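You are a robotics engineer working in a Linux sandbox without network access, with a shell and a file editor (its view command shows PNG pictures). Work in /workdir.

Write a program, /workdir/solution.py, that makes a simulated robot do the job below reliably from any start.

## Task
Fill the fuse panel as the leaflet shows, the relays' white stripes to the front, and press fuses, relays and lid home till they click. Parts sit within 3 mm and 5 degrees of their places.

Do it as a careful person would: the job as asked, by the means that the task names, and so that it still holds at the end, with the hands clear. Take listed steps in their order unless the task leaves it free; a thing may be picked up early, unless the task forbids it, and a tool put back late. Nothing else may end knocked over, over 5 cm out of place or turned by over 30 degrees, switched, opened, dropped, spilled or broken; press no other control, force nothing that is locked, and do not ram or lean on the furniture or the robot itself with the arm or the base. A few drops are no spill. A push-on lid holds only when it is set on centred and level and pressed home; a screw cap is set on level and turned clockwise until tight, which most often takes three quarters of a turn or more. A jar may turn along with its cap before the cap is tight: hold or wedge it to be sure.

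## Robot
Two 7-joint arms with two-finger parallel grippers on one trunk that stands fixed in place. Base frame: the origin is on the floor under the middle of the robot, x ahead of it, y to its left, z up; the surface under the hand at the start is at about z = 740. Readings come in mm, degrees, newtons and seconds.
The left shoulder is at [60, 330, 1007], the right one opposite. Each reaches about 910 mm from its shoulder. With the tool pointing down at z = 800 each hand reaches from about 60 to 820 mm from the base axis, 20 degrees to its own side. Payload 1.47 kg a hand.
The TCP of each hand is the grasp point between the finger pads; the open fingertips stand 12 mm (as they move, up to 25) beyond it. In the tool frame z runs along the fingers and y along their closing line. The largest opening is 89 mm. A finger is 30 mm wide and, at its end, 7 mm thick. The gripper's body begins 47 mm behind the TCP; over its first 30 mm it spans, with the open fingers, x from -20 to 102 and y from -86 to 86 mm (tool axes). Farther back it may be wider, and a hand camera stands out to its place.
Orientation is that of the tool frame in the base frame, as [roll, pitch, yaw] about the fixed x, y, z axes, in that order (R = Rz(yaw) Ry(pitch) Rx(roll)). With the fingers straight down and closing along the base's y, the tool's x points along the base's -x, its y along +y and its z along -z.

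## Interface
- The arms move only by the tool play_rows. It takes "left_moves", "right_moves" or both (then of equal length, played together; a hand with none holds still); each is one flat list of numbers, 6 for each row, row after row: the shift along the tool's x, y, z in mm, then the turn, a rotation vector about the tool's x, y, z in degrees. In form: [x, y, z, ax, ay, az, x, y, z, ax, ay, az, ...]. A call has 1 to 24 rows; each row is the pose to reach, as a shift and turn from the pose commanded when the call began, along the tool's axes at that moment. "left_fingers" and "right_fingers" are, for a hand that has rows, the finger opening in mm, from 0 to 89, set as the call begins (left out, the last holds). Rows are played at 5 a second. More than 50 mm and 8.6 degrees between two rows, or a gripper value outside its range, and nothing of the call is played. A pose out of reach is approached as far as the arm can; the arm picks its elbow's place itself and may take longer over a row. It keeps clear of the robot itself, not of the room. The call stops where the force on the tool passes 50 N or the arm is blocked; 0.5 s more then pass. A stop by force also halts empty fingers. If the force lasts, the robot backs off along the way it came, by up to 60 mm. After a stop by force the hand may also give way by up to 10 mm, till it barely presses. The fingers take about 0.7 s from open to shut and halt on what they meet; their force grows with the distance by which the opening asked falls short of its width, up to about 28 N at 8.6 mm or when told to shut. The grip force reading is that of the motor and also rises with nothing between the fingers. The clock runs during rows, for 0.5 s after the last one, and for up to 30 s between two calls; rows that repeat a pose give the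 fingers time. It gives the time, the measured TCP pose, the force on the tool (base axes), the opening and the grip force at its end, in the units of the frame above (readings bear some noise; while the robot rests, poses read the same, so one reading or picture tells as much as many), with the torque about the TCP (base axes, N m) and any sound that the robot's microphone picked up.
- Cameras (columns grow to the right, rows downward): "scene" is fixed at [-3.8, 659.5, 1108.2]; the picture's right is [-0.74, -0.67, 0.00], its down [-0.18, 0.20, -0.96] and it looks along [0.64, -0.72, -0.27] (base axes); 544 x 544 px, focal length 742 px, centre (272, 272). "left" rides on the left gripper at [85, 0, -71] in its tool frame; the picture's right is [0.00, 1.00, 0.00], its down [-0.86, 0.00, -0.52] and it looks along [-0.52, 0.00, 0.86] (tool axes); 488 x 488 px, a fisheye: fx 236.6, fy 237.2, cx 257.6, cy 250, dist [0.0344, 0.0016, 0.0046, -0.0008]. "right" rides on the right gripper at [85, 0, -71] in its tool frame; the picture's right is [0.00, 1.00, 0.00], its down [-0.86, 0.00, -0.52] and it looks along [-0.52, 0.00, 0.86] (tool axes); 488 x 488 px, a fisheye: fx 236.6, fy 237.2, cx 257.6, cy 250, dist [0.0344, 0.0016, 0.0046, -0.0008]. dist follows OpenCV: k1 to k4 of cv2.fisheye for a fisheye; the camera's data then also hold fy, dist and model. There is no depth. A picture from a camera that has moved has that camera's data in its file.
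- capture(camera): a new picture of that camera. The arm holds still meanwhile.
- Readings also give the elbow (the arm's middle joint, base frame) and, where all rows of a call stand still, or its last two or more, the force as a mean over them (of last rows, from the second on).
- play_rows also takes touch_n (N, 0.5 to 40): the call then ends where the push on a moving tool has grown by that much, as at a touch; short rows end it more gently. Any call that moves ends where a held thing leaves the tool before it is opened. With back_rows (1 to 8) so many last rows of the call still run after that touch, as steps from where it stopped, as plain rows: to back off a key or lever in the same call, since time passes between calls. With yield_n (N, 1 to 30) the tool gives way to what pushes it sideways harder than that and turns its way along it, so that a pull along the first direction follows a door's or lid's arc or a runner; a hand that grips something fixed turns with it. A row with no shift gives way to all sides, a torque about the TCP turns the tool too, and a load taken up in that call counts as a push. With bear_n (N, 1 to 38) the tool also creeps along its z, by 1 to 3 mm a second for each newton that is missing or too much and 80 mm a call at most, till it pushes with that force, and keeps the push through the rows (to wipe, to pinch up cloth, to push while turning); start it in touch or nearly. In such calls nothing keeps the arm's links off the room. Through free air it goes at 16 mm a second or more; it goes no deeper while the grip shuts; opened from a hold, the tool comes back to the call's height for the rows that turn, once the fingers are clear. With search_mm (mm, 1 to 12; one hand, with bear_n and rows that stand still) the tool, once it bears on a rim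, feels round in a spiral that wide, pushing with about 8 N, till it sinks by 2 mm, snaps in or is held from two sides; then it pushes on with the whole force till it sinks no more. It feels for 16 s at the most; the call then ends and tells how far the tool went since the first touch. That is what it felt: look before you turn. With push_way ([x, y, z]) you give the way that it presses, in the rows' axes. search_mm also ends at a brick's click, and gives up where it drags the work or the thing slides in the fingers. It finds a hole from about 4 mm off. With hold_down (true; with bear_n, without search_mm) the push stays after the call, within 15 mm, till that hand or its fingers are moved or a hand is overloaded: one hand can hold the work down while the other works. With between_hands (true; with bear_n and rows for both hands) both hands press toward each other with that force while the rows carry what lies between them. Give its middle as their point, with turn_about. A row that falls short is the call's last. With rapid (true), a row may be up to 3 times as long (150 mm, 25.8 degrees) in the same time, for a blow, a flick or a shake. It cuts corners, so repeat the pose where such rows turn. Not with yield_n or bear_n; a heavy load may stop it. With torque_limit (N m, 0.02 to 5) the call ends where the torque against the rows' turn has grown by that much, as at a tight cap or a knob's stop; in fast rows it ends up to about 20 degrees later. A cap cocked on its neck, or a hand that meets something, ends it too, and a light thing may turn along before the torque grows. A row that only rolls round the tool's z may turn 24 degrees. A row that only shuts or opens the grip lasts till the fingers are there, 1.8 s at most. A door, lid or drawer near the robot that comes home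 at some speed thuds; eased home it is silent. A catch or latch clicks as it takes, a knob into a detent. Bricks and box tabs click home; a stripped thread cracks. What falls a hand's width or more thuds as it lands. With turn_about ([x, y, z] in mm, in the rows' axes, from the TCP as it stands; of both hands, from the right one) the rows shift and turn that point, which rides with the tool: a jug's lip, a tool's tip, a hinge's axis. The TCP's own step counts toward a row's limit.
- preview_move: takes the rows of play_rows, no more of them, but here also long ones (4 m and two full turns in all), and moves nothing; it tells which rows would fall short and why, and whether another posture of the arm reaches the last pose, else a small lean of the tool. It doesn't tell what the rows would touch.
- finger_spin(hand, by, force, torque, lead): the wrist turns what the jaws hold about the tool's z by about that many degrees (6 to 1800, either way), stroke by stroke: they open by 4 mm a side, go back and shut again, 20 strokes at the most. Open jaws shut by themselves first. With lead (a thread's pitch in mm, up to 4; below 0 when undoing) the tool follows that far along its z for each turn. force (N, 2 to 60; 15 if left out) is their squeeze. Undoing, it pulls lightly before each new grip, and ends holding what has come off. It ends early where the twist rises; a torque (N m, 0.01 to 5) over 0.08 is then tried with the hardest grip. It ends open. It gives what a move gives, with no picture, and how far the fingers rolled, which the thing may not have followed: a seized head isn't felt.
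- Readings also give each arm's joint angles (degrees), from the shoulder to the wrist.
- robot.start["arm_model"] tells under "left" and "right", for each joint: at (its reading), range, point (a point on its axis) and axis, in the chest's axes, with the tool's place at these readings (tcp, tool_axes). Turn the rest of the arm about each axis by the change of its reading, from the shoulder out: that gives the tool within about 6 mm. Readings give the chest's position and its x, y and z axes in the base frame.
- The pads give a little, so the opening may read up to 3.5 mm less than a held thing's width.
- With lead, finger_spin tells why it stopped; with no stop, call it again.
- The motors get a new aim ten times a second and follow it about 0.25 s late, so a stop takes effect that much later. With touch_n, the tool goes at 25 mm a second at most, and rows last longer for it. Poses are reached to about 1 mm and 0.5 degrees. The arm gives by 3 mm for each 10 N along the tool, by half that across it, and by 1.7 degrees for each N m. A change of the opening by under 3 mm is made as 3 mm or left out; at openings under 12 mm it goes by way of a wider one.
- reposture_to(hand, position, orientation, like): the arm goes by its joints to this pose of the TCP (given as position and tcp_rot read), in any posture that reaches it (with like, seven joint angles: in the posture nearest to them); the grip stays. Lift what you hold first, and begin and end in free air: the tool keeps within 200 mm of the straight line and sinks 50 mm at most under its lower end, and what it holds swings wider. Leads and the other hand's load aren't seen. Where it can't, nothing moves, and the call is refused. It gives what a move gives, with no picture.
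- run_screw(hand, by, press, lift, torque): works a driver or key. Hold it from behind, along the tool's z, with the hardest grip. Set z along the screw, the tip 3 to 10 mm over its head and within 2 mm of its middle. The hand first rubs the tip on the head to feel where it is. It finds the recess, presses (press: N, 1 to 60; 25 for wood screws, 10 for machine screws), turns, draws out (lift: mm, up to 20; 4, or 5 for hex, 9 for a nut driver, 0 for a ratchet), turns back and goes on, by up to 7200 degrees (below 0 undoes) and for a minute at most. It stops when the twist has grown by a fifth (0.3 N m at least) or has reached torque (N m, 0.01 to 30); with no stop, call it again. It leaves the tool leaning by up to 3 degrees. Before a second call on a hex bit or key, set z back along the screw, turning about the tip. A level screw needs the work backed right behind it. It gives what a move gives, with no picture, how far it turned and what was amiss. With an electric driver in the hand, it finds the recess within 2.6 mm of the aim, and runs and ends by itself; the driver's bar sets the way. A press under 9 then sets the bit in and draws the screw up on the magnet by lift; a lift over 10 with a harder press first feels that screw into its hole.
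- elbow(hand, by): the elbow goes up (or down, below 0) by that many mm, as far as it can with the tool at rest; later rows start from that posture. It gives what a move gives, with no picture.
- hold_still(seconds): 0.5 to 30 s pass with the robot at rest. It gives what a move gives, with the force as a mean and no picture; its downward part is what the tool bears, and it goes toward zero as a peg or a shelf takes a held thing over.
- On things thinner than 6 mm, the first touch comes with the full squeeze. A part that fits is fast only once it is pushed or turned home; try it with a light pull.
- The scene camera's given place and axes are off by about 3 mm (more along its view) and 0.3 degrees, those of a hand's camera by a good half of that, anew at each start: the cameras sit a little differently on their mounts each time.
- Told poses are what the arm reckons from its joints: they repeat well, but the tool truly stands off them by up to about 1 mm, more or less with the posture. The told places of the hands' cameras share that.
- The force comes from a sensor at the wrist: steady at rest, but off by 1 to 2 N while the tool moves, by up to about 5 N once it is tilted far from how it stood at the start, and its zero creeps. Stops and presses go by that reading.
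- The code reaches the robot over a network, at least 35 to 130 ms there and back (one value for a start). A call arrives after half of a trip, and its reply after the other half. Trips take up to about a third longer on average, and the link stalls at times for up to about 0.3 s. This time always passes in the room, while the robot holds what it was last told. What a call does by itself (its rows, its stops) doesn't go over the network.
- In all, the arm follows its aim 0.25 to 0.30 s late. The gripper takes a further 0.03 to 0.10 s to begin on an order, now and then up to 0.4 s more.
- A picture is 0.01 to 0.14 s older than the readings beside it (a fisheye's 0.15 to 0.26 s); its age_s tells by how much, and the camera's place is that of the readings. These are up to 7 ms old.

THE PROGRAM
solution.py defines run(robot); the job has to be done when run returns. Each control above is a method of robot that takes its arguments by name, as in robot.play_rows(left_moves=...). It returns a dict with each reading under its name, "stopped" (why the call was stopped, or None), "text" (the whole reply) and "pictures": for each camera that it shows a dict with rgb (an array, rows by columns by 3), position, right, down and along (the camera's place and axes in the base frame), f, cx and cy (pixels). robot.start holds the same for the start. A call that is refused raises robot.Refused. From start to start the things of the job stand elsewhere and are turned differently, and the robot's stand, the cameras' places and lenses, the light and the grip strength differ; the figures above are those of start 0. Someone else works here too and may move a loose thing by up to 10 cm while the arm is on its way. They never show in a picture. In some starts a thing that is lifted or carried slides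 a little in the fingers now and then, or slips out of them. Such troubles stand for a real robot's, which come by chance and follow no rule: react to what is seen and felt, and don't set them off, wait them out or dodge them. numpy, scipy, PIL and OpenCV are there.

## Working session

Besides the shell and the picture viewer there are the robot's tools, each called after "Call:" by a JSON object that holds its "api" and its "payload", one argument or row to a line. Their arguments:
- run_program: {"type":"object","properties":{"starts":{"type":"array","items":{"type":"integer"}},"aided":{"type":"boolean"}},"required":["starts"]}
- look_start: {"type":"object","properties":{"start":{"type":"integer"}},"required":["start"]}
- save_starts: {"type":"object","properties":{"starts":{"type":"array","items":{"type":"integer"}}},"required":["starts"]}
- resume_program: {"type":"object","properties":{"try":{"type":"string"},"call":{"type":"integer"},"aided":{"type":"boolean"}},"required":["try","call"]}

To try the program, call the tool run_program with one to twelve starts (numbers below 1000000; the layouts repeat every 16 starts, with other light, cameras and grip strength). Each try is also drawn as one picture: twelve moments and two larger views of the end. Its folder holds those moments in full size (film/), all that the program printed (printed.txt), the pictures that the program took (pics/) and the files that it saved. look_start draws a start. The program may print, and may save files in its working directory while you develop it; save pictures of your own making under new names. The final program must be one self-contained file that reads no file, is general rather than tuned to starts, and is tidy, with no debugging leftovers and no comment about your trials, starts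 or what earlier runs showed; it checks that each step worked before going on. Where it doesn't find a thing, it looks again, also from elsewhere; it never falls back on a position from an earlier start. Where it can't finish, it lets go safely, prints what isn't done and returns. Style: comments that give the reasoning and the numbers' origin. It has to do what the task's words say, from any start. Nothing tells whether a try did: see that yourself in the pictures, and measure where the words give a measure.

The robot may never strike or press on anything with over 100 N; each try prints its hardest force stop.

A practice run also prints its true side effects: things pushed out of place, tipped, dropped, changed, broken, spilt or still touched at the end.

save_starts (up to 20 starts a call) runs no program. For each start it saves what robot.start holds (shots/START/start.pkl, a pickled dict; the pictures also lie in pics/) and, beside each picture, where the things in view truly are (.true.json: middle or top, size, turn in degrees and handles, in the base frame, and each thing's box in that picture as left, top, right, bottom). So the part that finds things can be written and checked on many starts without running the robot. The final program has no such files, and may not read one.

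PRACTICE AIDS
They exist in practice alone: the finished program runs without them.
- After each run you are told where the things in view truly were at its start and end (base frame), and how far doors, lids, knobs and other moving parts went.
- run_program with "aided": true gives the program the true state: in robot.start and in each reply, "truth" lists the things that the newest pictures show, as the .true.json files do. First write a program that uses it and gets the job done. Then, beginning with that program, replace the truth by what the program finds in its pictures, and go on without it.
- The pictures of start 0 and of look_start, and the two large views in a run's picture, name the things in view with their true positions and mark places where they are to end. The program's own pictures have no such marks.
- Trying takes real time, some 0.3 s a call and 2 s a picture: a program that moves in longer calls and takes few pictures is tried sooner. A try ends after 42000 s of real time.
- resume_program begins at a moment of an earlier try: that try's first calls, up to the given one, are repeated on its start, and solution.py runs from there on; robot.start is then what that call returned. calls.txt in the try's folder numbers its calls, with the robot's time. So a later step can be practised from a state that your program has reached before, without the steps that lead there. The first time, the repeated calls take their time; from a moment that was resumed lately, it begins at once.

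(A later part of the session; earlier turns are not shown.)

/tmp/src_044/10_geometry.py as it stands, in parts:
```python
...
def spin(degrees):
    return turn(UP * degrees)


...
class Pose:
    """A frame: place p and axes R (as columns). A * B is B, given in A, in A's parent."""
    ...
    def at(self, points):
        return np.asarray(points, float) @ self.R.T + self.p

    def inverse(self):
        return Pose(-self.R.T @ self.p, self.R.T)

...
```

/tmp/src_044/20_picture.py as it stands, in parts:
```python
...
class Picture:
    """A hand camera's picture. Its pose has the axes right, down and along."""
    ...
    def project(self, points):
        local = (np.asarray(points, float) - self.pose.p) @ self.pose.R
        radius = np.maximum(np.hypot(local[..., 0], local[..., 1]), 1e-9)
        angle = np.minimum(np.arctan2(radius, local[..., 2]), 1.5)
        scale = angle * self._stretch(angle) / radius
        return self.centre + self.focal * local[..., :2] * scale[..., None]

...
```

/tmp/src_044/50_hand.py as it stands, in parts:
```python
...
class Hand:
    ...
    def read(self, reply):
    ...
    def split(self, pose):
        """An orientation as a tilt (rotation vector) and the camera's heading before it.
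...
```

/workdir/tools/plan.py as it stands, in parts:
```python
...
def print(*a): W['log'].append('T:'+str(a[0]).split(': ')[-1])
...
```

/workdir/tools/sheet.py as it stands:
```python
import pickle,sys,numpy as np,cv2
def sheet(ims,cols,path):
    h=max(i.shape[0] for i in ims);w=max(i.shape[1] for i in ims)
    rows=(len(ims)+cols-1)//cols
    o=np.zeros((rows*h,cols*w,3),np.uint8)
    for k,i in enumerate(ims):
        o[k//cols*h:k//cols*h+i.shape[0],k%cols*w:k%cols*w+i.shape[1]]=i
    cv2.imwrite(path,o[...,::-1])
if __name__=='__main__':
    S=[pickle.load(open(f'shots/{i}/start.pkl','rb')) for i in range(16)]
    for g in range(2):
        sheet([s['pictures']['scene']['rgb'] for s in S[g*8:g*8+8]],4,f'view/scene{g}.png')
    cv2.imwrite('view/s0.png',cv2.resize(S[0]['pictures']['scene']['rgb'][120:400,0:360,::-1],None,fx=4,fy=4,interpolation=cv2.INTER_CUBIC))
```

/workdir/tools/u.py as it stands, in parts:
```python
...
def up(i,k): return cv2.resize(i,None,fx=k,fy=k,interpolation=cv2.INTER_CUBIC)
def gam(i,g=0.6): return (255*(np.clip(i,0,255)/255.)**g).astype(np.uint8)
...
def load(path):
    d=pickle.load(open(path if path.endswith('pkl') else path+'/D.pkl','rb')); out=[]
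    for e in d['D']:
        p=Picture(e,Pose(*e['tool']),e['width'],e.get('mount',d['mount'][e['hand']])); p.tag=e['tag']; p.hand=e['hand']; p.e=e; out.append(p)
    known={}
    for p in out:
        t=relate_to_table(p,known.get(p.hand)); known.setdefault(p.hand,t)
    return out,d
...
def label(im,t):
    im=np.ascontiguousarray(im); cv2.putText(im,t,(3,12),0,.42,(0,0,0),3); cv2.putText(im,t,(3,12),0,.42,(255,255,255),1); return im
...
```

```bash
cd /workdir; cat > /tmp/v530.py <<'E'
exec(open('/workdir/tools/u.py').read())
import json
d='/workdir/runs/045_start530'
panel=Pose([640,-180,784],spin(-90))
F=sorted([f for f in glob.glob(d+'/pics/*.json') if 'scene' not in f and 'true' not in f],key=lambda f:int(f.split('/')[-1].split('_')[0]))
tiles=[]
for f in F:
    j=json.load(open(f)); q=panel.inverse().at(j['position'])
    if q[2]<170 and abs(q[0])<130 and abs(q[1])<100:
        print(f.split('/')[-1],q.round(), j.get('time_s'))
E
python3 /tmp/v530.py; cat runs/045_start530/pics/$(ls runs/045_start530/pics | grep json | sed -n 20p)
```

```text
114_right.json [-66. -81. 162.] None
253_right.json [  0. -82. 161.] None
257_right.json [ -1.  99. 133.] None
308_right.json [ 65. -83. 162.] None
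312_right.json [ 66.  99. 134.] None
388_right.json [ 75.  13. 159.] None
485_right.json [ 74. -72. 162.] None
492_right.json [ 75. -40. 158.] None
502_right.json [ 85.  26. 147.] None
517_right.json [ 75. -72. 162.] None
526_right.json [ 75.  61. 124.] None
556_right.json [ 75. -50. 145.] None
581_right.json [ 76. -67. 148.] None
591_right.json [ 59. -66.  56.] None
631_right.json [ 74. -73. 162.] None
635_right.json [ 75.  55. 133.] None
659_right.json [ 75. -57. 148.] None
663_right.json [ 75.  57. 131.] None
686_right.json [ 75. -55. 147.] None
690_right.json [ 75.  56. 132.] None
714_right.json [ 74. -55. 146.] None
718_right.json [ 75.  57. 132.] None
759_right.json [ 74. -53. 148.] None
763_right.json [64. -9. 57.] None
775_right.json [ 75. -72. 162.] None
779_right.json [ 75.  23. 157.] None
834_left.json [-84. -77. 160.] None
838_left.json [-84.  63. 123.] None
892_left.json [-50. -78. 159.] None
896_left.json [-50.  59. 126.] None
971_right.json [-98. -79.  87.] None
978_right.json [-16. -78. 162.] None
983_right.json [-15.  61. 127.] None
1041_right.json [ 18. -79. 162.] None
1045_right.json [ 19.  60. 128.] None
1104_right.json [-114.  -74.  151.] None
1124_left.json [-85. -78. 160.] None
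1128_left.json [-84.  36. 123.] None
1187_left.json [-49. -77. 160.] None
1191_left.json [-50.  31. 127.] None
1245_right.json [-15. -78. 162.] None
1249_right.json [-15.  36. 127.] None
1327_right.json [ 19. -74. 162.] None
1331_right.json [ 19.  39. 128.] None
{"position": [479.2, -472.8, 926.5], "right": [-0.1458, -0.9893, 0.0039], "down": [-0.9099, 0.1356, 0.3918], "along": [-0.3882, 0.0536, -0.92], "f": 236.6, "cx": 257.6, "cy": 250.0, "fy": 237.2, "dist": [0.0344, 0.0016, 0.0046, -0.0008], "model": "fisheye", "age_s": 0.214}
```

```bash
cd /workdir; cat > /tmp/v530.py <<'E'
exec(open('/workdir/tools/u.py').read())
import json
d='/workdir/runs/045_start530'
panel=Pose([640,-180,776],spin(-90))
tiles=[]
for k in map(int,sys.argv[1:]):
    f=glob.glob(d+'/pics/%03d_*.json'%k)[0]
    j=json.load(open(f)); j['rgb']=cv2.imread(f[:-4]+'png')[...,::-1]
    p=Picture(j,Pose([0,0,2000]),0,np.zeros(6)); p.pose=Pose(j['position'],np.column_stack([j['right'],j['down'],j['along']]))
    c=np.clip(p.project(panel.at([75,-25,8])).round().astype(int),70,488-70)
    tiles.append(label(gam(up(p.rgb[c[1]-70:c[1]+70,c[0]-70:c[0]+70],2),.7),'%d'%k))
while len(tiles)%6: tiles.append(0*tiles[0])
cv2.imwrite('/tmp/o.png',np.vstack([np.hstack(tiles[i:i+6]) for i in range(0,len(tiles),6)])[...,::-1])
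E
python3 /tmp/v530.py 485 492 502 517 526 556 581 591 631 635 659 663 686 690 714 718 759 763 775 779 983 1045 1249 1331
```

```text
(no output)
```

View /tmp/o.png

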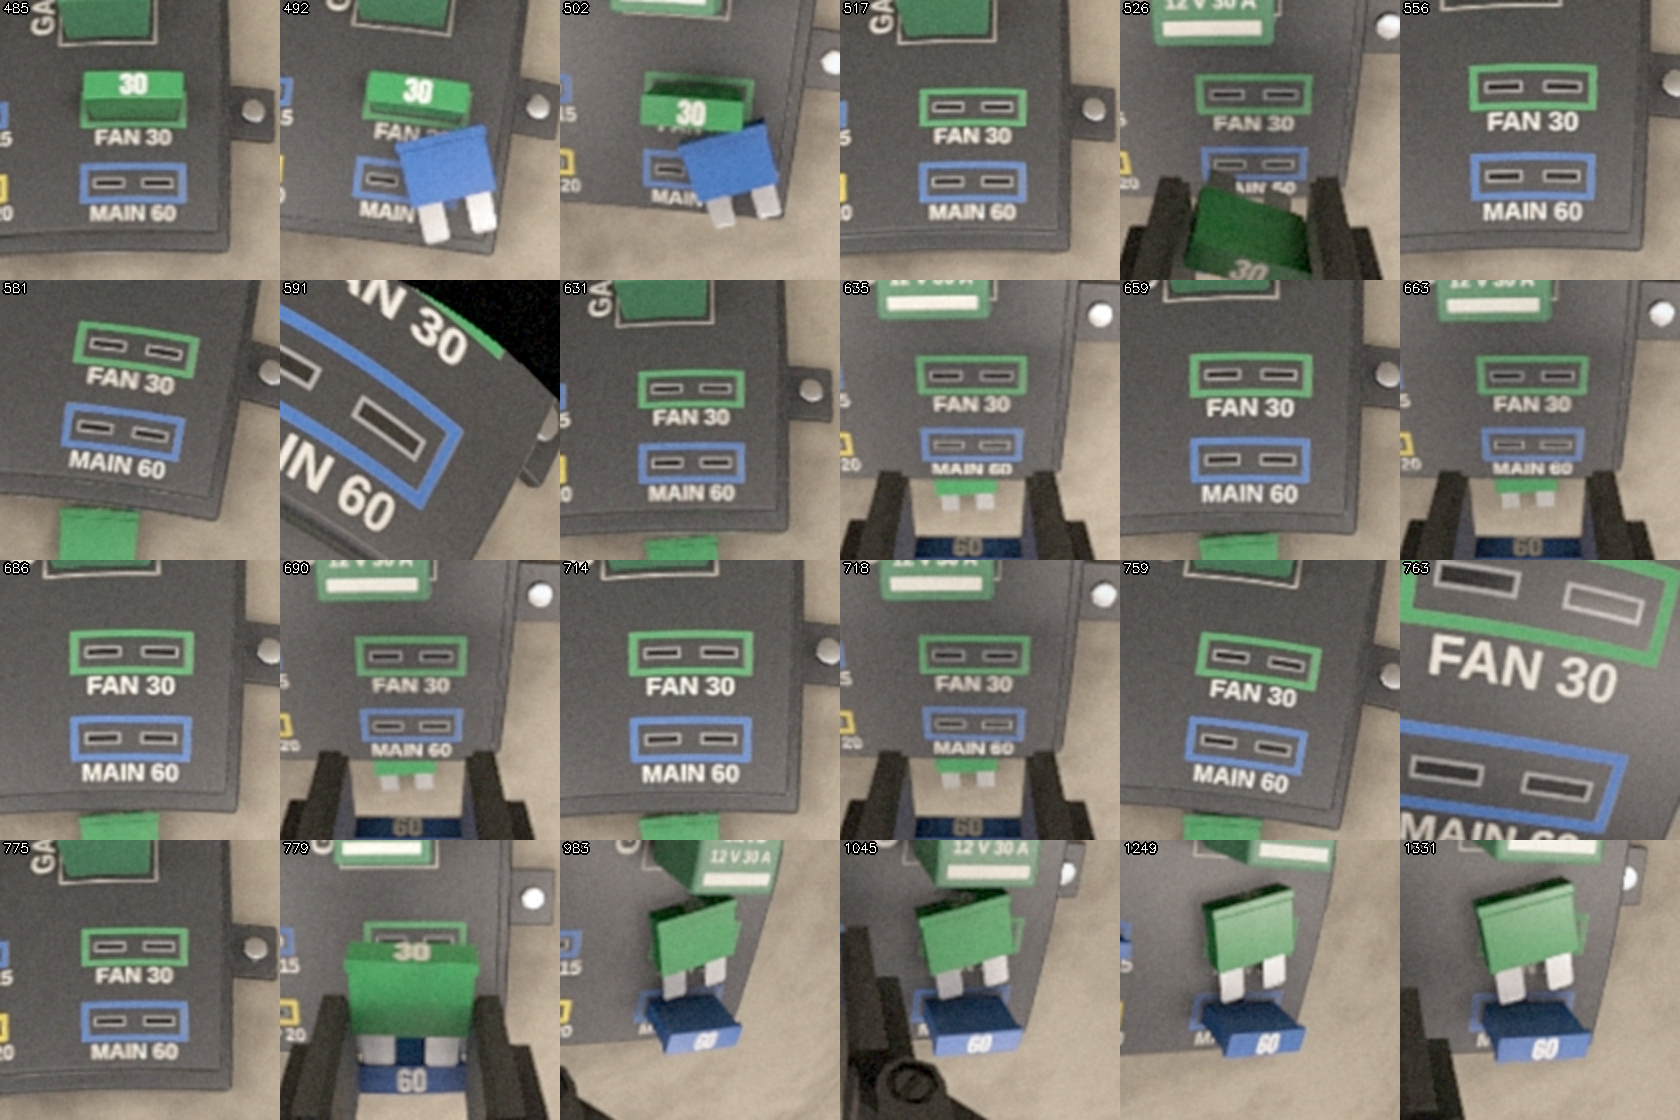

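```bash
cd /workdir; cat src/42_shape* src/44_find*
```

```text
# ---------------------------------------------------------------------- shapes

class Shape:
    """A part's body as a tapering block, with its origin in the middle of its underside.

    foot and top are (width, depth); pins is the length of what sticks out below.
    marks are further straight edges, each as its two ends.
    """

    def __init__(self, foot, top, height, pins, marks=()):
        self.width, self.depth = top
        self.height, self.pins = height, pins
        self.middle = UP * height / 2
        self.corners = corners = np.array([[x * width / 2, y * depth / 2, z]
                                           for (width, depth), z in ((foot, 0), (top, height))
                                           for x, y in ((-1, -1), (1, -1), (1, 1), (-1, 1))])
        sides, ends, faces = [], [], []
        for i in range(4):
            after, before = (i + 1) % 4, (i - 1) % 4
            sides.append(corners[[i, after, after + 4, i + 4]])
            ends += [corners[[i, after]], corners[[i + 4, after + 4]], corners[[i, i + 4]]]
            faces += [(i, 4), (i, 5), (i, before)]
        self.ends = np.array(ends + list(marks), float)
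        self.faces = np.array(faces)             # the two that meet in each of the 12 edges
        quads = np.array(sides + [corners[:4], corners[4:]])
        self.normals = unit(np.array([np.cross(b - a, d - a) for a, b, _, d in sides] + [-UP, UP]))
        self.offsets = (self.normals * quads[:, 0]).sum(1)
        # Points on each face, off its middle and its rim, where no lettering is.
        self.patches = .6 * quads + .4 * quads.mean(1, keepdims=True)

    def scores(self, places, axes, picture, image, reach):
        """For many poses: the step in likeness across the outline, and the edges' contrast.

        The image holds the likeness and the three log colours; it is read at reach mm to
        either side of each edge. Both scores go up to about 1.
        """
        eye = np.einsum("nij,ni->nj", axes, picture.pose.p - places)
        middles, spans = self.ends[:12].mean(1), self.ends[:12, 1] - self.ends[:12, 0]
        facing = (eye @ self.normals.T - self.offsets) / np.linalg.norm(eye, axis=1, keepdims=True)
        facing = facing[:, self.faces]
        across = np.cross(spans, unit(eye[:, None] - middles))
        inward = (across * self.normals[self.faces].sum(1)).sum(-1, keepdims=True) < 0
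        outward = np.where(inward, -1, 1) * unit(across)
        on_edge = middles[:, None] + np.linspace(-.39, .39, 4)[:, None] * spans[:, None]
        points = on_edge[:, :, None] + outward[:, :, None, None] * [[-reach], [reach]]
        points = points.reshape(len(places), -1, 3) @ axes.swapaxes(1, 2) + places[:, None]
        values = picture.at(points, image).reshape(-1, 12, 4, 2, 4)
        step = values[..., 0, :] - values[..., 1, :]
        seen = np.isfinite(step[..., 0]).mean(-1)
        # A true edge steps the same way all along it, by 0.2 to 1; soft shadows give 0.1.
        contrast = seen * np.tanh(2 * np.linalg.norm(step[..., 1:].mean(2), axis=-1))
        length = np.linalg.norm(across, axis=-1)
        outline = length * (facing.prod(-1) < 0)
        inner = length * ramp(facing.min(-1), .1, .35)       # unless it merges with the outline
        total = (outline * (.25 + .75 * seen)).sum(1)        # what is hidden counts little
        return ((outline * np.nan_to_num(step[..., 0]).mean(-1)).sum(1) / total,
                ((outline + inner) * contrast).sum(1) / total)

    def shows(self, points, eye):
        """Whether the lines from these points to the eye miss the body."""
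        rate = unit(eye - points) @ self.normals.T
        meet = (self.offsets - .15 - points @ self.normals.T) / np.where(rate == 0, 1e-9, rate)
        enters = np.where(rate < 0, meet, 0).max(-1)
        return enters > np.where(rate >= 0, meet, np.inf).min(-1)


def blade_tips(middle, width, length):
    return [[(side * middle + end * width / 2, 0, -length) for end in (-1, 1)] for side in (-1, 1)]


STRIPE = [(-11.3, -12, 26.2), (11.3, -12, 26.2), (11.3, -8, 26.2), (-11.3, -8, 26.2)]
SHAPES = {
    "relay": Shape((27.4, 27.4), (27.4, 27.4), 26.2, 11.5,
                   [(STRIPE[i - 1], STRIPE[i]) for i in range(4)]),
    "maxi": Shape((28.2, 6.2), (29.2, 8.9), 21.5, 12.6, blade_tips(8, 8.2, 12.6)),
    "blade": Shape((18.1, 3.5), (19.1, 5.1), 12.3, 6.5, blade_tips(4.65, 5.2, 6.5)),
    "lid": Shape((217, 119), (217, 119), 45, 0),
    # These two are obstacles: with a margin, but not on top, where fingers may rest.
    "panel": Shape((217, 119), (217, 119), PANEL_Z - TABLE_Z - 1.5, 0),
    "cable": Shape((34, 76), (22, 66), 28, 0)}
WEIGHTS = np.array([1, 2])     # of the two scores: a glaring or shaded face has edges but no colour


def search(shape, pictures, colour, guess, spread, axes=np.eye(3), count=400):
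    """The pose near a guess that fits colour and edges best, and its two scores.

    spread is the guess's uncertainty: shifts along these axes (mm) and turns of the body
    about them (degrees). Each round draws poses round the best of the last, and looks
    nearer to the edges, in the end at about a pixel from them.
    """
    spread, middle = np.array(spread, float), guess.at(shape.middle)
    images = []
    for picture in pictures:
        # Fill in lettering and stripe, which are up to a fifth of the body wide.
        size = int(shape.depth / 5 * picture.focal[0] / distance(middle, picture.pose.p)) | 1
        like = likeness(picture, colour)
        filled = cv2.morphologyEx(np.nan_to_num(like), cv2.MORPH_CLOSE, np.ones((size, size)))
        images.append(np.dstack([np.maximum(like, filled), picture.colours]))
    random = np.random.default_rng(0)
    drawn = random.normal(size=(count, 6)) * spread
    for reach in np.geomspace(np.clip(2 * spread[0] - 2.5, 1.5, min(.4 * shape.depth, 10)), .9, 8):
        turns = turn(drawn[:, 3:] @ axes.T) @ guess.R
        places = middle + drawn[:, :3] @ axes.T - turns @ shape.middle
        scores = np.mean([shape.scores(places, turns, picture, image, reach)
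                          for picture, image in zip(pictures, images)], 0)
        order = np.argsort(.03 * ((drawn / (spread + 1e-6)) ** 2).sum(1) - WEIGHTS @ scores)
        best = drawn[order[:count // 12]]
        drawn = best[random.integers(len(best) // 2, size=count // 2)]
        scatter = np.minimum(.6 * best.std(0) + .03 * spread, spread)
        drawn += random.normal(size=drawn.shape) * scatter
        drawn[:2] = best[0], np.zeros(6)
    return Pose(places[order[0]], turns[order[0]]), scores[:, order[0]]


def find_edges(shape, picture, pose, middles, spans):
    """Where pieces of a shape's edges really show: their pixels, and their weighted normals."""
    offsets, slope = np.arange(-3.2, 3.21, .2), np.linspace(-1, 1, 9)        # across, in pixels
    points = middles[:, None] + np.linspace(-1, 1, 5)[:, None] * spans[:, None]
    pixels = picture.project(pose.at(points))
    along = pixels[:, -1] - pixels[:, 0]
    normals = unit(along)[:, ::-1] * [-1, 1]
    profiles = picture.sample(pixels[:, None] + offsets[:, None, None] * normals[:, None, None])
    profiles = profiles.mean(2)
    windows = np.lib.stride_tricks.sliding_window_view(profiles, len(slope), 1)
    contrast = np.linalg.norm(windows @ slope, axis=-1)
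    best, fraction, peaked = peaks(contrast)
    found = pixels[:, 2] + (offsets[4 + best] + .2 * fraction)[:, None] * normals
    strength = contrast.max(1) / (profiles.mean((1, 2)) + 20)
    good = (peaked & shape.shows(middles, pose.inverse().at(picture.pose.p))
            & (picture.sample(pixels[:, 2], picture.clear) > .5))
    # A long and strong edge is good to 0.3 pixels.
    weight = good * ramp(strength, .15, .8) * ramp(np.linalg.norm(along, axis=1), 0, 8) / .3
    return found, normals * weight[:, None]


def refine(shape, pictures, pose, prior, spread, axes=np.eye(3)):
    """Fit the shape's edges to the pictures' own, to a fraction of a pixel.

    The fit is drawn towards a prior pose that is good to spread (as in search).
    """
    spread, middle = np.maximum(spread, 1e-3), prior.at(shape.middle)
    spans = shape.ends[:, 1] - shape.ends[:, 0]
    # Each edge counts as two halves, so that its direction tells too.
    middles = np.concatenate([shape.ends.mean(1) + end * spans for end in (-.21, .21)])
    spans = np.concatenate([spans, spans]) * .18

    def posed(x):
        turned = turn(axes @ (x[3:] * spread[3:])) @ prior.R
        return Pose(middle + axes @ (x[:3] * spread[:3]) - turned @ shape.middle, turned)

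    def misfit(x, seen):
        points = posed(x).at(middles)
        edges = np.concatenate([((picture.project(points) - found) * normals).sum(1)
                                for picture, (found, normals) in zip(pictures, seen)])
        # Some edges found are of other things, so great errors count less and less.
        return np.append(x, np.sign(edges) * 1.5 * np.sqrt(np.log1p((edges / 1.5) ** 2)))

    x = np.append((pose.at(shape.middle) - middle) @ axes, turn_vector(pose.R @ prior.R.T) @ axes)
    x /= spread
    for _ in range(2):
        seen = [find_edges(shape, picture, pose, middles, spans) for picture in pictures]
        x = least_squares(misfit, x, max_nfev=15, args=(seen,)).x
        pose = posed(x)
    return pose


# ---------------------------------------------------------------------- finding parts

# Heights at which a part may rest: table, long holder, short holder, panel, lid.
FLOORS = (TABLE_Z, 754.0, 760.0, PANEL_Z, 785.0)
HOLDERS = {"blade": FLOORS[1], "maxi": FLOORS[2]}
STANDING, LYING, UPTURNED, ON_END = turn([(0, 0, 0), (90, 0, 0), (180, 0, 0), (0, 90, 0)])
LEVEL = np.cos(np.radians(10))             # tilted by more, a part leans on something
WORKPLACE = Pose([575, -110, 0], spin(-90)), 1140, 610     # what the arms can work on
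# In a plan: the height at which a part shows best, the radius that it fills, and that of a
# ring which is clear of it.
BLOBS = {"relay": (760, 11, 36), "maxi": (765, 7, 30), "blade": (760, 4, 19), "lid": (785, 50, 150)}


class Part:
    def __init__(self, kind, colour, pose, pictures=()):
        self.kind, self.colour, self.pose = kind, colour, pose
        self.pictures = list(pictures)           # of it and its surroundings
        self.shape = SHAPES[kind]

    @property
    def middle(self):
        return self.pose.at(self.shape.middle)

    @property
    def upright(self):
        return self.pose.R[2, 2] > LEVEL

    @property
    def upturned(self):
        return self.pose.R[2, 2] < -LEVEL

    @property
    def flat(self):
        return abs(self.pose.R[2, 1]) > LEVEL

    @property
    def askew(self):
        return abs(self.pose.R[2]).max() < LEVEL

    def hull(self, margin):
        """Corners of a box round the body and its pins."""
        shape = self.shape
        return self.pose.at([(x * (shape.width / 2 + margin), y * (shape.depth / 2 + margin), z)
                             for x in (-1, 1) for y in (-1, 1)
                             for z in (-shape.pins - margin, shape.height + margin)])

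    def contains(self, points):
        shape = self.shape
        local = self.pose.inverse().at(points) - shape.middle
        return (2 * abs(local) < [shape.width, shape.depth, shape.height]).all(-1)

    def placed(self, middle, axes):
        """The same part with the middle of its body elsewhere, and with other axes."""
        pose = Pose(middle - axes @ self.shape.middle, axes)
        return Part(self.kind, self.colour, pose, self.pictures)


def fixtures(panel):
    """The panel's body, and the cable that leaves it at the back and dives into the table."""
    return [Part(kind, "black", panel * Pose([x, y, TABLE_Z - PANEL_Z]))
            for kind, x, y in (("panel", 0, 0), ("cable", 60, 96))]


def over(panel, points, margin):
    """Whether points lie over the panel, which is 216 by 118 at its foot, or so near to it."""
    return (abs(panel.inverse().at(points)[..., :2]) < [108 + margin, 58.5 + margin]).all(-1)


def panel_top(picture, panel):
    """A plan of the panel's top in 1 mm cells, where that is clear, and the pose it was seen in."""
    panel = fit_panel(picture, panel) or panel
    return (cv2.GaussianBlur(picture.plan(panel, 204, 104, 1), (0, 0), 1.2),
            picture.plan(panel, 204, 104, 1, picture.clear)[..., None], panel)


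def discount_panel(picture, panel, empty):
    """Grey, black and white parts look like the panel, so on it only what has changed counts.

    empty is the plan of its top from before the work. Glare adds a smooth sheen to that.
    """
    plan, clear, seen = panel_top(picture, panel)
    change = (plan - empty) * clear
    sheen = cv2.medianBlur(np.clip(change + 128, 0, 255).astype(np.uint8), 61) - 128.0
    change = abs((change - sheen) * clear).max(-1)
    contrast = np.percentile(empty[..., 1], 97) - np.median(empty[..., 1])       # of the print
    changed = ramp(cv2.morphologyEx(change, cv2.MORPH_CLOSE, np.ones((7, 7))) / contrast, .2, .45)

    covered = np.any([picture.silhouette(fixture.hull(1)) for fixture in fixtures(panel)], 0)
    pixels = np.argwhere(covered)[:, ::-1]
    cells = seen.inverse().at(picture.at_height(pixels, seen.p[2]))[:, :2] * [1, -1]
    # Its walls and the cable are simply plain and dark.
    unlike_wall = ramp(abs(picture.colours[covered] - [*NEUTRAL, -1.5]) * [4, 4, .7], .6, .85)
    picture.loose = np.ones(covered.shape)
    picture.loose[covered] = np.where((abs(cells) < [101, 51]).all(1),
                                      picture.sample(cells + [101.5, 51.5], changed),
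                                      unlike_wall.max(1))


def sightings(pictures, kind, colour, panel, anywhere, area=WORKPLACE):
    """Patches of this part's colour and size, as (score, place), the likeliest first.

    The print on the panel and in the leaflet has the parts' colours, so these two places
    count only when the part may be anywhere.
    """
    height, inner, outer = BLOBS[kind]
    frame, width, depth = area
    pitch = max(1.5, inner / 5)
    points = Pose([*frame.p[:2], height], frame.R).at(grid(width, depth, pitch))
    over_panel = over(panel, points, 10)         # with a margin for its height
    radius = np.linalg.norm(grid(2.4 * outer, 2.4 * outer, pitch), axis=-1)
    disc, ring = radius < inner, abs(radius - outer) < .15 * outer
    # On the panel only solid patches count: its frames are under 2 cells wide.
    core = np.ones((1, 1) if kind == "lid" else (4, 4))

    def mean_over(kernel, image):
        return cv2.filter2D(image, -1, kernel / kernel.sum())

    total, weights = 0, 1e-3
    for picture in pictures:
        pixels = picture.project(points)
        like = around = np.nan_to_num(picture.sample(pixels, likeness(picture, colour)))
        if colour == "white":                    # in the midst of grey or black it is lettering
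            around = np.nan_to_num(picture.sample(pixels, likeness(picture, "grey")))
        solid = anywhere * cv2.morphologyEx(like, cv2.MORPH_OPEN, core)
        patch = (mean_over(disc, np.where(over_panel, solid, like))
                 - 1.5 * mean_over(ring, np.where(over_panel, solid, around)))
        # The steepest view of a place counts most.
        weight = (unit(picture.pose.p - points)[..., 2] ** 8
                  * mean_over(disc, picture.sample(pixels, picture.clear)) ** 4)
        total, weights = total + weight * patch, weights + weight
    score = cv2.GaussianBlur(total / weights, (0, 0), .6 * inner / pitch)

    beside, behind, _ = np.moveaxis(panel.inverse().at(points), -1, 0)
    score[(behind > LEAFLET_BEHIND + 20) & (abs(beside) < LEAFLET_HALF - 40)] *= .5 * anywhere
    score[(2 * abs(WORKPLACE[0].inverse().at(points)[..., :2]) > WORKPLACE[1:]).any(-1)] = 0
    found = []
    while score.max() > .12 and len(found) < 5:  # an orange fuse on the wood gives only 0.2
        place = points.reshape(-1, 3)[score.argmax()]
        found.append((score.max(), place))
        score[distance(points, place) < 1.4 * outer] = 0
    return found


def colour_share(part, pictures, colour):
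    """How much of the faces of a part in this pose has a colour, from 0 to 1."""
    points, normals = part.pose.at(part.shape.patches), part.shape.normals @ part.pose.R.T
    total, weights = 0, 1e-3
    for picture in pictures:
        facing = np.einsum("fpk,fk->fp", unit(picture.pose.p - points), normals)
        weight = ramp(facing * picture.at(points, picture.clear), .1, 1)
        total += np.nansum(weight * picture.at(points, likeness(picture, colour)))
        weights += weight.sum()
    return total / weights


def shows_colour(part, pictures):
    """How surely, from 0 to 1, a part in this pose has its colour."""
    shares = {colour: colour_share(part, pictures, colour) for colour in (*HUES, "white", "grey")}
    hue = max(HUES, key=shares.get)
    if shares[hue] > .4 * shares["grey"]:
        return float(hue == part.colour)
    if part.colour == "white":
        return ramp(shares["white"] / (shares["grey"] + 1e-3), .1, .5)
    if part.colour == "grey":
        # Glare and lettering only ever lighten, so the darkest view of the upper face tells:
        # grey has -0.05 or more, black under -0.3. But pins on top cast shadows.
        face = part.middle + UP * part.shape.height / 2 + grid(18, 18, 1.5)
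        shade = min(np.percentile(picture.at(face, picture.colours)[..., 2],
                                  50 if part.upturned else 15) for picture in pictures)
        return ramp(shade + .2 * part.upturned, -.33, -.1)
    return float(part.colour not in HUES)        # the grey relay is home before black is asked for


def stripe_contrast(relay, pictures):
    """How much lighter a relay is all along its stripe's place than on either side of it."""
    lines = relay.pose.at([[(x, y, relay.shape.height) for x in (-9, -5, -2, 2, 5, 9)]
                           for y in (-10, -12.9, -7.1)])
    contrasts = [0]
    for picture in pictures:
        stripe, *beside = picture.at(lines, picture.colours)[..., 2]
        contrasts.append(stripe.min() - np.mean(beside, 1).max())
    return max(contrasts)


def pins_shown(part, pictures):
    """How much bare metal shows where the pins of a part in this pose would be."""
    shape, total = part.shape, 0
    shares = list(product((-.3, -.15, .15, .3), (-.25, 0, .25), (-.35, -.55, -.75)))
    points = np.multiply(shares, [shape.width, shape.depth, shape.pins])
    for picture in pictures:
        metal = likeness(picture, "white") + .5 * likeness(picture, "grey")
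        total += np.nansum(picture.at(part.pose.at(points), metal)
                           * shape.shows(points, part.pose.inverse().at(picture.pose.p)))
    return total / len(points) / len(pictures)


def which_way_round(part, pictures):
    """An outline leaves open where stripe and pins are: look for them."""
    turns = [spin(angle) @ part.pose.R for angle in (0, 90, 180, 270)]
    # On its pins, a relay has its middle 24.6 mm above the table; else it is 13.7 mm.
    if part.kind == "relay" and part.middle[2] > TABLE_Z + 19:
        upright = max((part.placed(part.middle, axes) for axes in turns),
                      key=lambda relay: stripe_contrast(relay, pictures))
        if stripe_contrast(upright, pictures) > .12:     # a stripe gives 0.3 to 1, a plain face 0
            return upright
    if part.kind == "relay":
        options = [axes @ LYING for axes in turns]
    else:
        options = [part.pose.R, part.pose.R @ UPTURNED]
    lying = max((part.placed(part.middle, axes) for axes in options),
                key=lambda tried: pins_shown(tried, pictures))
    if part.kind == "relay" and pins_shown(lying, pictures) < .38:    # pins give 0.55 or more
        return part.placed(part.middle, part.pose.R @ UPTURNED)
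    return lying


def rests(kind, over_socket):
    """The ways in which a part may rest on something level, as its axes and its middle's height."""
    shape = SHAPES[kind]
    if kind == "lid":                            # loose on the panel, its rim is 11 below the top
        return [(STANDING, floor + shape.height / 2) for floor in (TABLE_Z, PANEL_Z - 11)]
    if kind == "relay":                          # its body is as good as a cube
        return [(STANDING, floor + shape.height / 2 + pins)
                for floor in (TABLE_Z, PANEL_Z) for pins in (0, shape.pins)]
    slots = [HOLDERS[kind]] + over_socket * [PANEL_Z + .6 * shape.pins]      # the latter: half in
    return ([(STANDING, floor + shape.height / 2) for floor in slots]
            + [(LYING, floor + shape.depth / 2) for floor in FLOORS]
            + [(UPTURNED, floor + shape.height / 2) for floor in (TABLE_Z, PANEL_Z)])


def locate(pictures, kind, colour, spot, panel):
    """The best pose and its scores for a part that the first picture shows at a spot.

    Each way of resting is tried at its own height; the other pictures tell them apart.
    """
    shape, first = SHAPES[kind], pictures[0]

    def best_fit(guesses, spread, count):
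        fits = [search(shape, pictures, colour, Pose(middle - axes @ shape.middle, axes), spread,
                       count=count) for axes, middle in guesses]
        return max(fits, key=lambda fit: WEIGHTS @ fit[1])

    def seen_at(height, point=spot):
        return first.at_height(first.project(point), height)

    x, y, _ = panel.inverse().at(seen_at(PANEL_Z + shape.height))
    over_socket = any(np.hypot(x - socket[2], y - socket[3]) < 8 for socket in SOCKETS)
    guesses = [(spin(-90) @ axes, seen_at(height)) for axes, height in rests(kind, over_socket)]
    spreads = {"lid": (25, 25, 1, 0, 0, 50), "relay": (5, 5, 3, 0, 0, 30)}
    pose, scores = best_fit(guesses, spreads.get(kind, (3, 3, 1.5, 0, 0, 55)), 700)

    # What has fallen may lean on something or stand on its end. Then a free fit
    # gains 0.4 or more; on a part that rests level, it gains 0.3 at most.
    middle = pose.at(shape.middle)
    if kind == "lid":
        guesses = [(turn(20 * level(way)) @ pose.R, seen_at(PANEL_Z + 9, middle))
                   for way in (0, 90, 180, 270)]
        free = best_fit(guesses, (8, 8, 8, 9, 9, 8), 1500)
    else:
        guesses = [(spin(yaw) @ axes, middle)
                   for yaw in (0, 90) for axes in (STANDING, LYING, ON_END)]
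        free = best_fit(guesses, (3, 3, 4, 18, 18, 55), 1500)
    if WEIGHTS @ (free[1] - scores) > .35:
        pose, scores = free
    return refine(shape, pictures, pose, pose, (1, 1, 1, 0, 0, 3)), scores


def examine(pictures, kind, colour, spot, panel):
    """How surely, from 0 to 1, the pictures show such a part at a spot; and that part."""
    pose, scores = locate(pictures, kind, colour, spot, panel)
    part = Part(kind, colour, pose, pictures)
    fallen_fuse = kind in HOLDERS and not (part.upright or part.upturned)
    if fallen_fuse or kind == "relay" and not part.askew:
        part = which_way_round(part, pictures)
    if any(fixture.contains(part.middle) for fixture in fixtures(panel)):
        fit = 0
    elif kind == "lid":                          # it scores 1.2 or more, other dark things 0.8
        fit = ramp(WEIGHTS @ scores, .8, 1.2)
    elif not over(panel, part.middle, 4):        # a true outline scores 0.37 or more
        fit = ramp(WEIGHTS @ scores, .8, 1.2) * ramp(scores[0], .2, .38)
    # The panel's print has edges of its own, so there the colour has to tell.
    elif colour == "black":                      # which shows only here and there
        fit = ramp(colour_share(part, pictures, colour), .05, .4)
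    else:
        fit = ramp(colour_share(part, pictures, colour), .3, .6) * ramp(scores[0], .08, .2)
    return min(fit, shows_colour(part, pictures)), part


def blocked(points, pictures):
    """How many points may lie in something: low ones through which no picture sees the table."""
    points = points[points[:, 2] < CLEAR_Z]
    free = np.zeros(len(points), bool)
    for picture in pictures:
        free |= picture.at(points, picture.bare) > .5
    return len(points) - free.sum()
```

```bash
cd /workdir; cat src/10_geo* src/20_pic* src/40_col*; cat mk.sh; cat /tmp/ed.py
```

```text
"""Fill a fuse panel as its leaflet shows, and close it with its lid.

Only the hand cameras are used. Each hand first learns from the panel's print how its camera
sits on its mount. Then the parts are fitted one by one, in the leaflet's order:

find   Patches of the part's colour are seen from three sides, and its shape is fitted to them.
right  A relay that lies, or faces the wrong way, is tipped and set down anew until it stands
       right. A fallen fuse is pivoted upright between the fingers.
pick   The hand goes in gently and looks once more, for the part may have been moved.
seat   The part is measured in the fingers, lowered by feel and pressed till it is heard to click.

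After any trouble the hands are cleared and the part is sought anew.
Units are mm, degrees and newtons; places are in the base frame unless said otherwise.
"""

from collections import namedtuple
from contextlib import suppress
from itertools import product

import cv2
import numpy as np
from scipy.optimize import least_squares
from scipy.spatial.transform import Rotation

UP = np.array([0.0, 0.0, 1.0])
TABLE_Z = 740.0
CLEAR_Z = 810.0      # the lid's handle and a seated relay, the tallest things, end at 804


class Trouble(Exception):
    """A step did not work out; the message tells what was seen or felt."""


class Hopeless(Trouble):
    """A trouble that another attempt would not mend."""


# ---------------------------------------------------------------------- geometry

def turn(vector):
    """Rotation matrix of a rotation vector."""
    return Rotation.from_rotvec(np.asarray(vector, float), degrees=True).as_matrix()


def turn_vector(matrix):
    return Rotation.from_matrix(matrix).as_rotvec(degrees=True)


def spin(degrees):
    return turn(UP * degrees)


def heading(vector):
    return np.degrees(np.arctan2(vector[1], vector[0]))


def level(degrees):
    """Level unit vector with this heading."""
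    return spin(degrees)[:, 0]


def wrap(degrees, period=360.0):
    return (degrees + period / 2) % period - period / 2


def unit(vector):
    return vector / np.maximum(np.linalg.norm(vector, axis=-1, keepdims=True), 1e-9)


def distance(place, other):
    return np.linalg.norm(place - other, axis=-1)


def ramp(value, zero, one):
    """A soft threshold: 0 up to the first limit, 1 from the second on."""
    return np.clip((value - zero) / (one - zero), 0, 1)


def grid(width, depth, pitch):
    """Points of a centred plan, row by row from its back to its front."""
    columns, rows = int(width / pitch), int(depth / pitch)
    x, y = np.meshgrid((np.arange(columns) - (columns - 1) / 2) * pitch,
                       ((rows - 1) / 2 - np.arange(rows)) * pitch)
    return np.dstack([x, y, np.zeros_like(x)])


def peaks(curves):
    """For each row: its highest index, the fraction beyond it, and whether it is a peak."""
    index = np.arange(len(curves))
    best = np.clip(curves.argmax(1), 1, curves.shape[1] - 2)
    before, top, after = (curves[index, best + step] for step in (-1, 0, 1))
    fraction = np.clip((before - after) / np.minimum(2 * (before + after) - 4 * top, -1e-6), -1, 1)
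    return best, fraction, (top >= before) & (top >= after)


class Pose:
    """A frame: place p and axes R (as columns). A * B is B, given in A, in A's parent."""

    def __init__(self, p, R=np.eye(3)):
        self.p, self.R = np.array(p, float), np.array(R, float)

    def __mul__(self, other):
        return Pose(self.at(other.p), self.R @ other.R)

    def at(self, points):
        return np.asarray(points, float) @ self.R.T + self.p

    def inverse(self):
        return Pose(-self.R.T @ self.p, self.R.T)

    def moved(self, shift, rotation=(0, 0, 0)):
        """Shifted, and turned about its own origin, both along the parent's axes."""
        return Pose(self.p + shift, turn(rotation) @ self.R)

    @property
    def yaw(self):
        return heading(self.R[:, 0])


def tool_axes(towards, lean):
    """Fingers down, leaning to point towards a heading; the camera is on that side."""
    return spin(towards) @ turn([0, -lean, 0]) @ np.diag([1.0, -1.0, -1.0])


def lean_of(axes):
    return np.degrees(np.arctan2(axes[2, 0], -axes[2, 2]))


# ---------------------------------------------------------------------- pictures

CAMERA = np.array([85.0, 0.0, -71.0])      # in the tool frame


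def finger_length(opening):
    """How far the fingertips stand beyond the TCP: they swing on links 55 mm long."""
    return np.sqrt(55 ** 2 - (opening / 2 - 8.9) ** 2) - 30


class Picture:
    """A hand camera's picture. Its pose has the axes right, down and along."""

    def __init__(self, data, tool, opening, mount):
        self.rgb = data["rgb"].astype(np.float32)
        self.focal = np.array([data["f"], data["fy"]])
        self.centre = np.array([data["cx"], data["cy"]])
        self.dist = data["dist"]
        self.tool = tool
        axes = np.column_stack([data["right"], data["down"], data["along"]])
        # The camera's told place is a mm off the tool's; only a rigid pair can be calibrated.
        self.told = Pose(tool.at(CAMERA), Rotation.from_matrix(axes).as_matrix())
        self.remount(mount)
        self.colours = self.bare = None          # see relate_to_table
        self.loose = 1.0                         # see discount_panel

        # Clear is 1 inside the lens's circle, but 0 on the fingers and below their knuckles.
        self.clear = np.zeros(self.rgb.shape[:2], np.float32)
        cv2.circle(self.clear, tuple(map(int, self.centre)), int(1.02 * self.focal[0]), 1, -1)
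        self.clear[int(self.centre[1] + .52 * self.focal[1]):] = 0
        for side in (-1, 1):
            for thick, short in ((9, -1), (17, 16), (30, 40)):   # a finger thickens in steps
                self.hide(tool.at([(x, side * (opening / 2 + y), z)
                                   for x in (-16, 16) for y in (-.6, thick)
                                   for z in (finger_length(opening) - short, -40)]))

    def remount(self, mount):
        """Correct the told pose by the mount's error (shift and turn in tool axes)."""
        self.pose = self.told.moved(self.tool.R @ mount[:3], self.tool.R @ mount[3:])

    def _stretch(self, angle):
        """OpenCV's fisheye model: a ray's radius in the picture for each radian off the axis."""
        k, square = self.dist, angle * angle
        return 1 + square * (k[0] + square * (k[1] + square * (k[2] + square * k[3])))

    def project(self, points):
        local = (np.asarray(points, float) - self.pose.p) @ self.pose.R
        radius = np.maximum(np.hypot(local[..., 0], local[..., 1]), 1e-9)
        angle = np.minimum(np.arctan2(radius, local[..., 2]), 1.5)
        scale = angle * self._stretch(angle) / radius
        return self.centre + self.focal * local[..., :2] * scale[..., None]

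    def at_height(self, pixels, z):
        """Where the rays through these pixels come down to a height."""
        flat = (np.asarray(pixels, float) - self.centre) / self.focal
        angle = bent = np.maximum(np.linalg.norm(flat, axis=-1, keepdims=True), 1e-9)
        for _ in range(6):
            angle = bent / self._stretch(angle)
        rays = np.concatenate([flat * np.sin(angle) / bent, np.cos(angle)], -1) @ self.pose.R.T
        return self.pose.p + rays * (z - self.pose.p[2]) / np.minimum(rays[..., 2:], -1e-3)

    def sample(self, pixels, image=None):
        """Values of the picture (or of an image like it) at fractional pixels."""
        image, how = (self.rgb, cv2.INTER_CUBIC) if image is None else (image, cv2.INTER_LINEAR)
        flat = pixels.reshape(-1, 2).astype(np.float32)
        count = len(flat)
        # remap takes no more than 32767 rows, so fold the list.
        table = np.vstack([flat, np.zeros((256 - count % 256, 2), np.float32)]).reshape(-1, 256, 2)
        values = cv2.remap(image, table, None, how).reshape((-1,) + image.shape[2:])[:count]
        return values.reshape(pixels.shape[:-1] + image.shape[2:])

    def at(self, points, image=None):
        """The same, where points of the room show."""
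        return self.sample(self.project(points), image)

    def plan(self, frame, width, depth, pitch, image=None):
        """The xy plane of a frame as seen from above: x to the right, y up."""
        return self.at(frame.at(grid(width, depth, pitch)), image)

    def silhouette(self, corners):
        """The pixels that a convex thing covers. The lens bends its edges, so add their middles."""
        pixels = self.project((corners[:, None] + corners) / 2).reshape(-1, 2)
        mask = np.zeros(self.clear.shape, np.uint8)
        return cv2.fillConvexPoly(mask, cv2.convexHull(pixels.round().astype(np.int32)), 1) > 0

    def hide(self, corners):
        """Mark what lies behind a convex thing as telling nothing."""
        self.clear[self.silhouette(corners)] = 0

    def finger_column(self):
        """The column of the middle of the shut fingers' ends, which are a dark bar 12 mm wide."""
        pixels = self.project(self.tool.at([[(15, y, finger_length(0) - z) for z in range(1, 7)]
                                            for y in np.linspace(-9, 9, 91)]))
        slope = np.gradient(self.sample(pixels)[..., 1].mean(1))
        return pixels[[slope[:35].argmin(), 56 + slope[56:].argmax()], :, 0].mean()


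# ---------------------------------------------------------------------- colours
# Colours are taken as log(R/G), log(B/G) and log(G), less those of the table in the same
# picture. That takes out the light, the camera's cast and its exposure.

NEUTRAL = np.array([-.07, .14])            # where white, grey and black plastic lie
# Hue about the neutral point and its tolerance (degrees); least saturation. The table has
# a saturation of 0.16 and the holders' wood 0.36, both at the hue of orange.
HUES = {"red": (0, 30, .25), "blue": (122, 42, .17), "green": (-147, 38, .2),
        "yellow": (-90, 13, .45), "orange": (-63, 13, .57)}


def log_colours(rgb):
    red, green, blue = np.moveaxis(np.log(np.maximum(rgb, 0) + 6), -1, 0)    # 6 damps the grain
    return np.stack([red - green, blue - green, green], -1)


def relate_to_table(picture, known):
    """Give a picture its colours and its bare table; returns the table's own colour.

    That is the median of what lies in the table's place and is like the known colour, if any.
    Stains and shadows change the table's lightness a lot, but hardly its tint.
    """
    colours = log_colours(cv2.GaussianBlur(picture.rgb, (0, 0), .6))
    points = Pose([580, 0, TABLE_Z], spin(-90)).at(grid(1200, 440, 8))
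    seen = picture.at(points, colours)[picture.at(points, picture.clear) > .99]
    if known is not None:
        seen = seen[(abs(seen - known) < [.06, .08, .6]).all(1)]
    table = np.median(seen, 0) if len(seen) > 50 else known
    picture.colours = (colours - table).astype(np.float32)
    bare = (abs(picture.colours - [0, -.01, 0]) < [.07, .08, .6]).all(-1)
    picture.bare = cv2.medianBlur(bare.astype(np.float32), 3) * picture.clear
    return table


def likeness(picture, colour):
    """For each pixel, from 0 to 1, how like a part of this colour it is; NaN where hidden."""
    tint = picture.colours[..., :2] - NEUTRAL
    light = picture.colours[..., 2]
    saturation = np.linalg.norm(tint, axis=-1)
    if colour in HUES:
        hue, tolerance, least = HUES[colour]
        off = abs(wrap(np.degrees(np.arctan2(tint[..., 1], tint[..., 0])) - hue))
        like = (ramp(saturation, least - .08, least + .08)
                * ramp(off, 1.25 * tolerance, .75 * tolerance))
    elif colour == "shaded":     # between the fingers, even white is just a darker table
        like = ramp(light, -.1, -.45)
    else:
        # The table's coolness is -0.21, its shadows' less; a grey side's -0.15, a top's 0.
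        coolness, plain = tint[..., 1] - tint[..., 0], ramp(saturation, .32, .22)
        cool, dark = ramp(coolness, -.2, -.12), ramp(light, -.7, -1)
        if colour == "white":
            like = plain * ramp(coolness, -.18, -.1) * ramp(light, -.4, -.1)
        elif colour == "dark":
            like = np.maximum(plain * cool, dark)
        else:                    # under glare, black is as light as grey; see shows_colour
            like = plain * np.maximum(cool, dark)
    if colour != "dark":         # the lid makes the panel look no different where it covers it
        like = like * picture.loose
    return np.where(picture.clear > .5, like, np.nan).astype(np.float32)
#!/bin/bash
# usage: mk.sh dev/file.py  -> solution.py = src + guard + file
cat src/*.py dev/guard.py "$1" > solution.py
def sub(path, old, new):
    path='/workdir/src/'+path
    s=open(path).read(); assert s.count(old)==1,(path,old,s.count(old)); open(path,'w').write(s.replace(old,new))
def between(path, first, last, new):
    path='/workdir/src/'+path
    s=open(path).read(); a=s.index(first); b=s.index(last,a); open(path,'w').write(s[:a]+new+s[b:])
GE,PI,PA,CO,SH,FI,GR,HA,JO='10_geometry.py 20_picture.py 30_panel.py 40_colour.py 42_shape.py 44_find.py 48_grips.py 50_hand.py 60_job.py'.split()
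```

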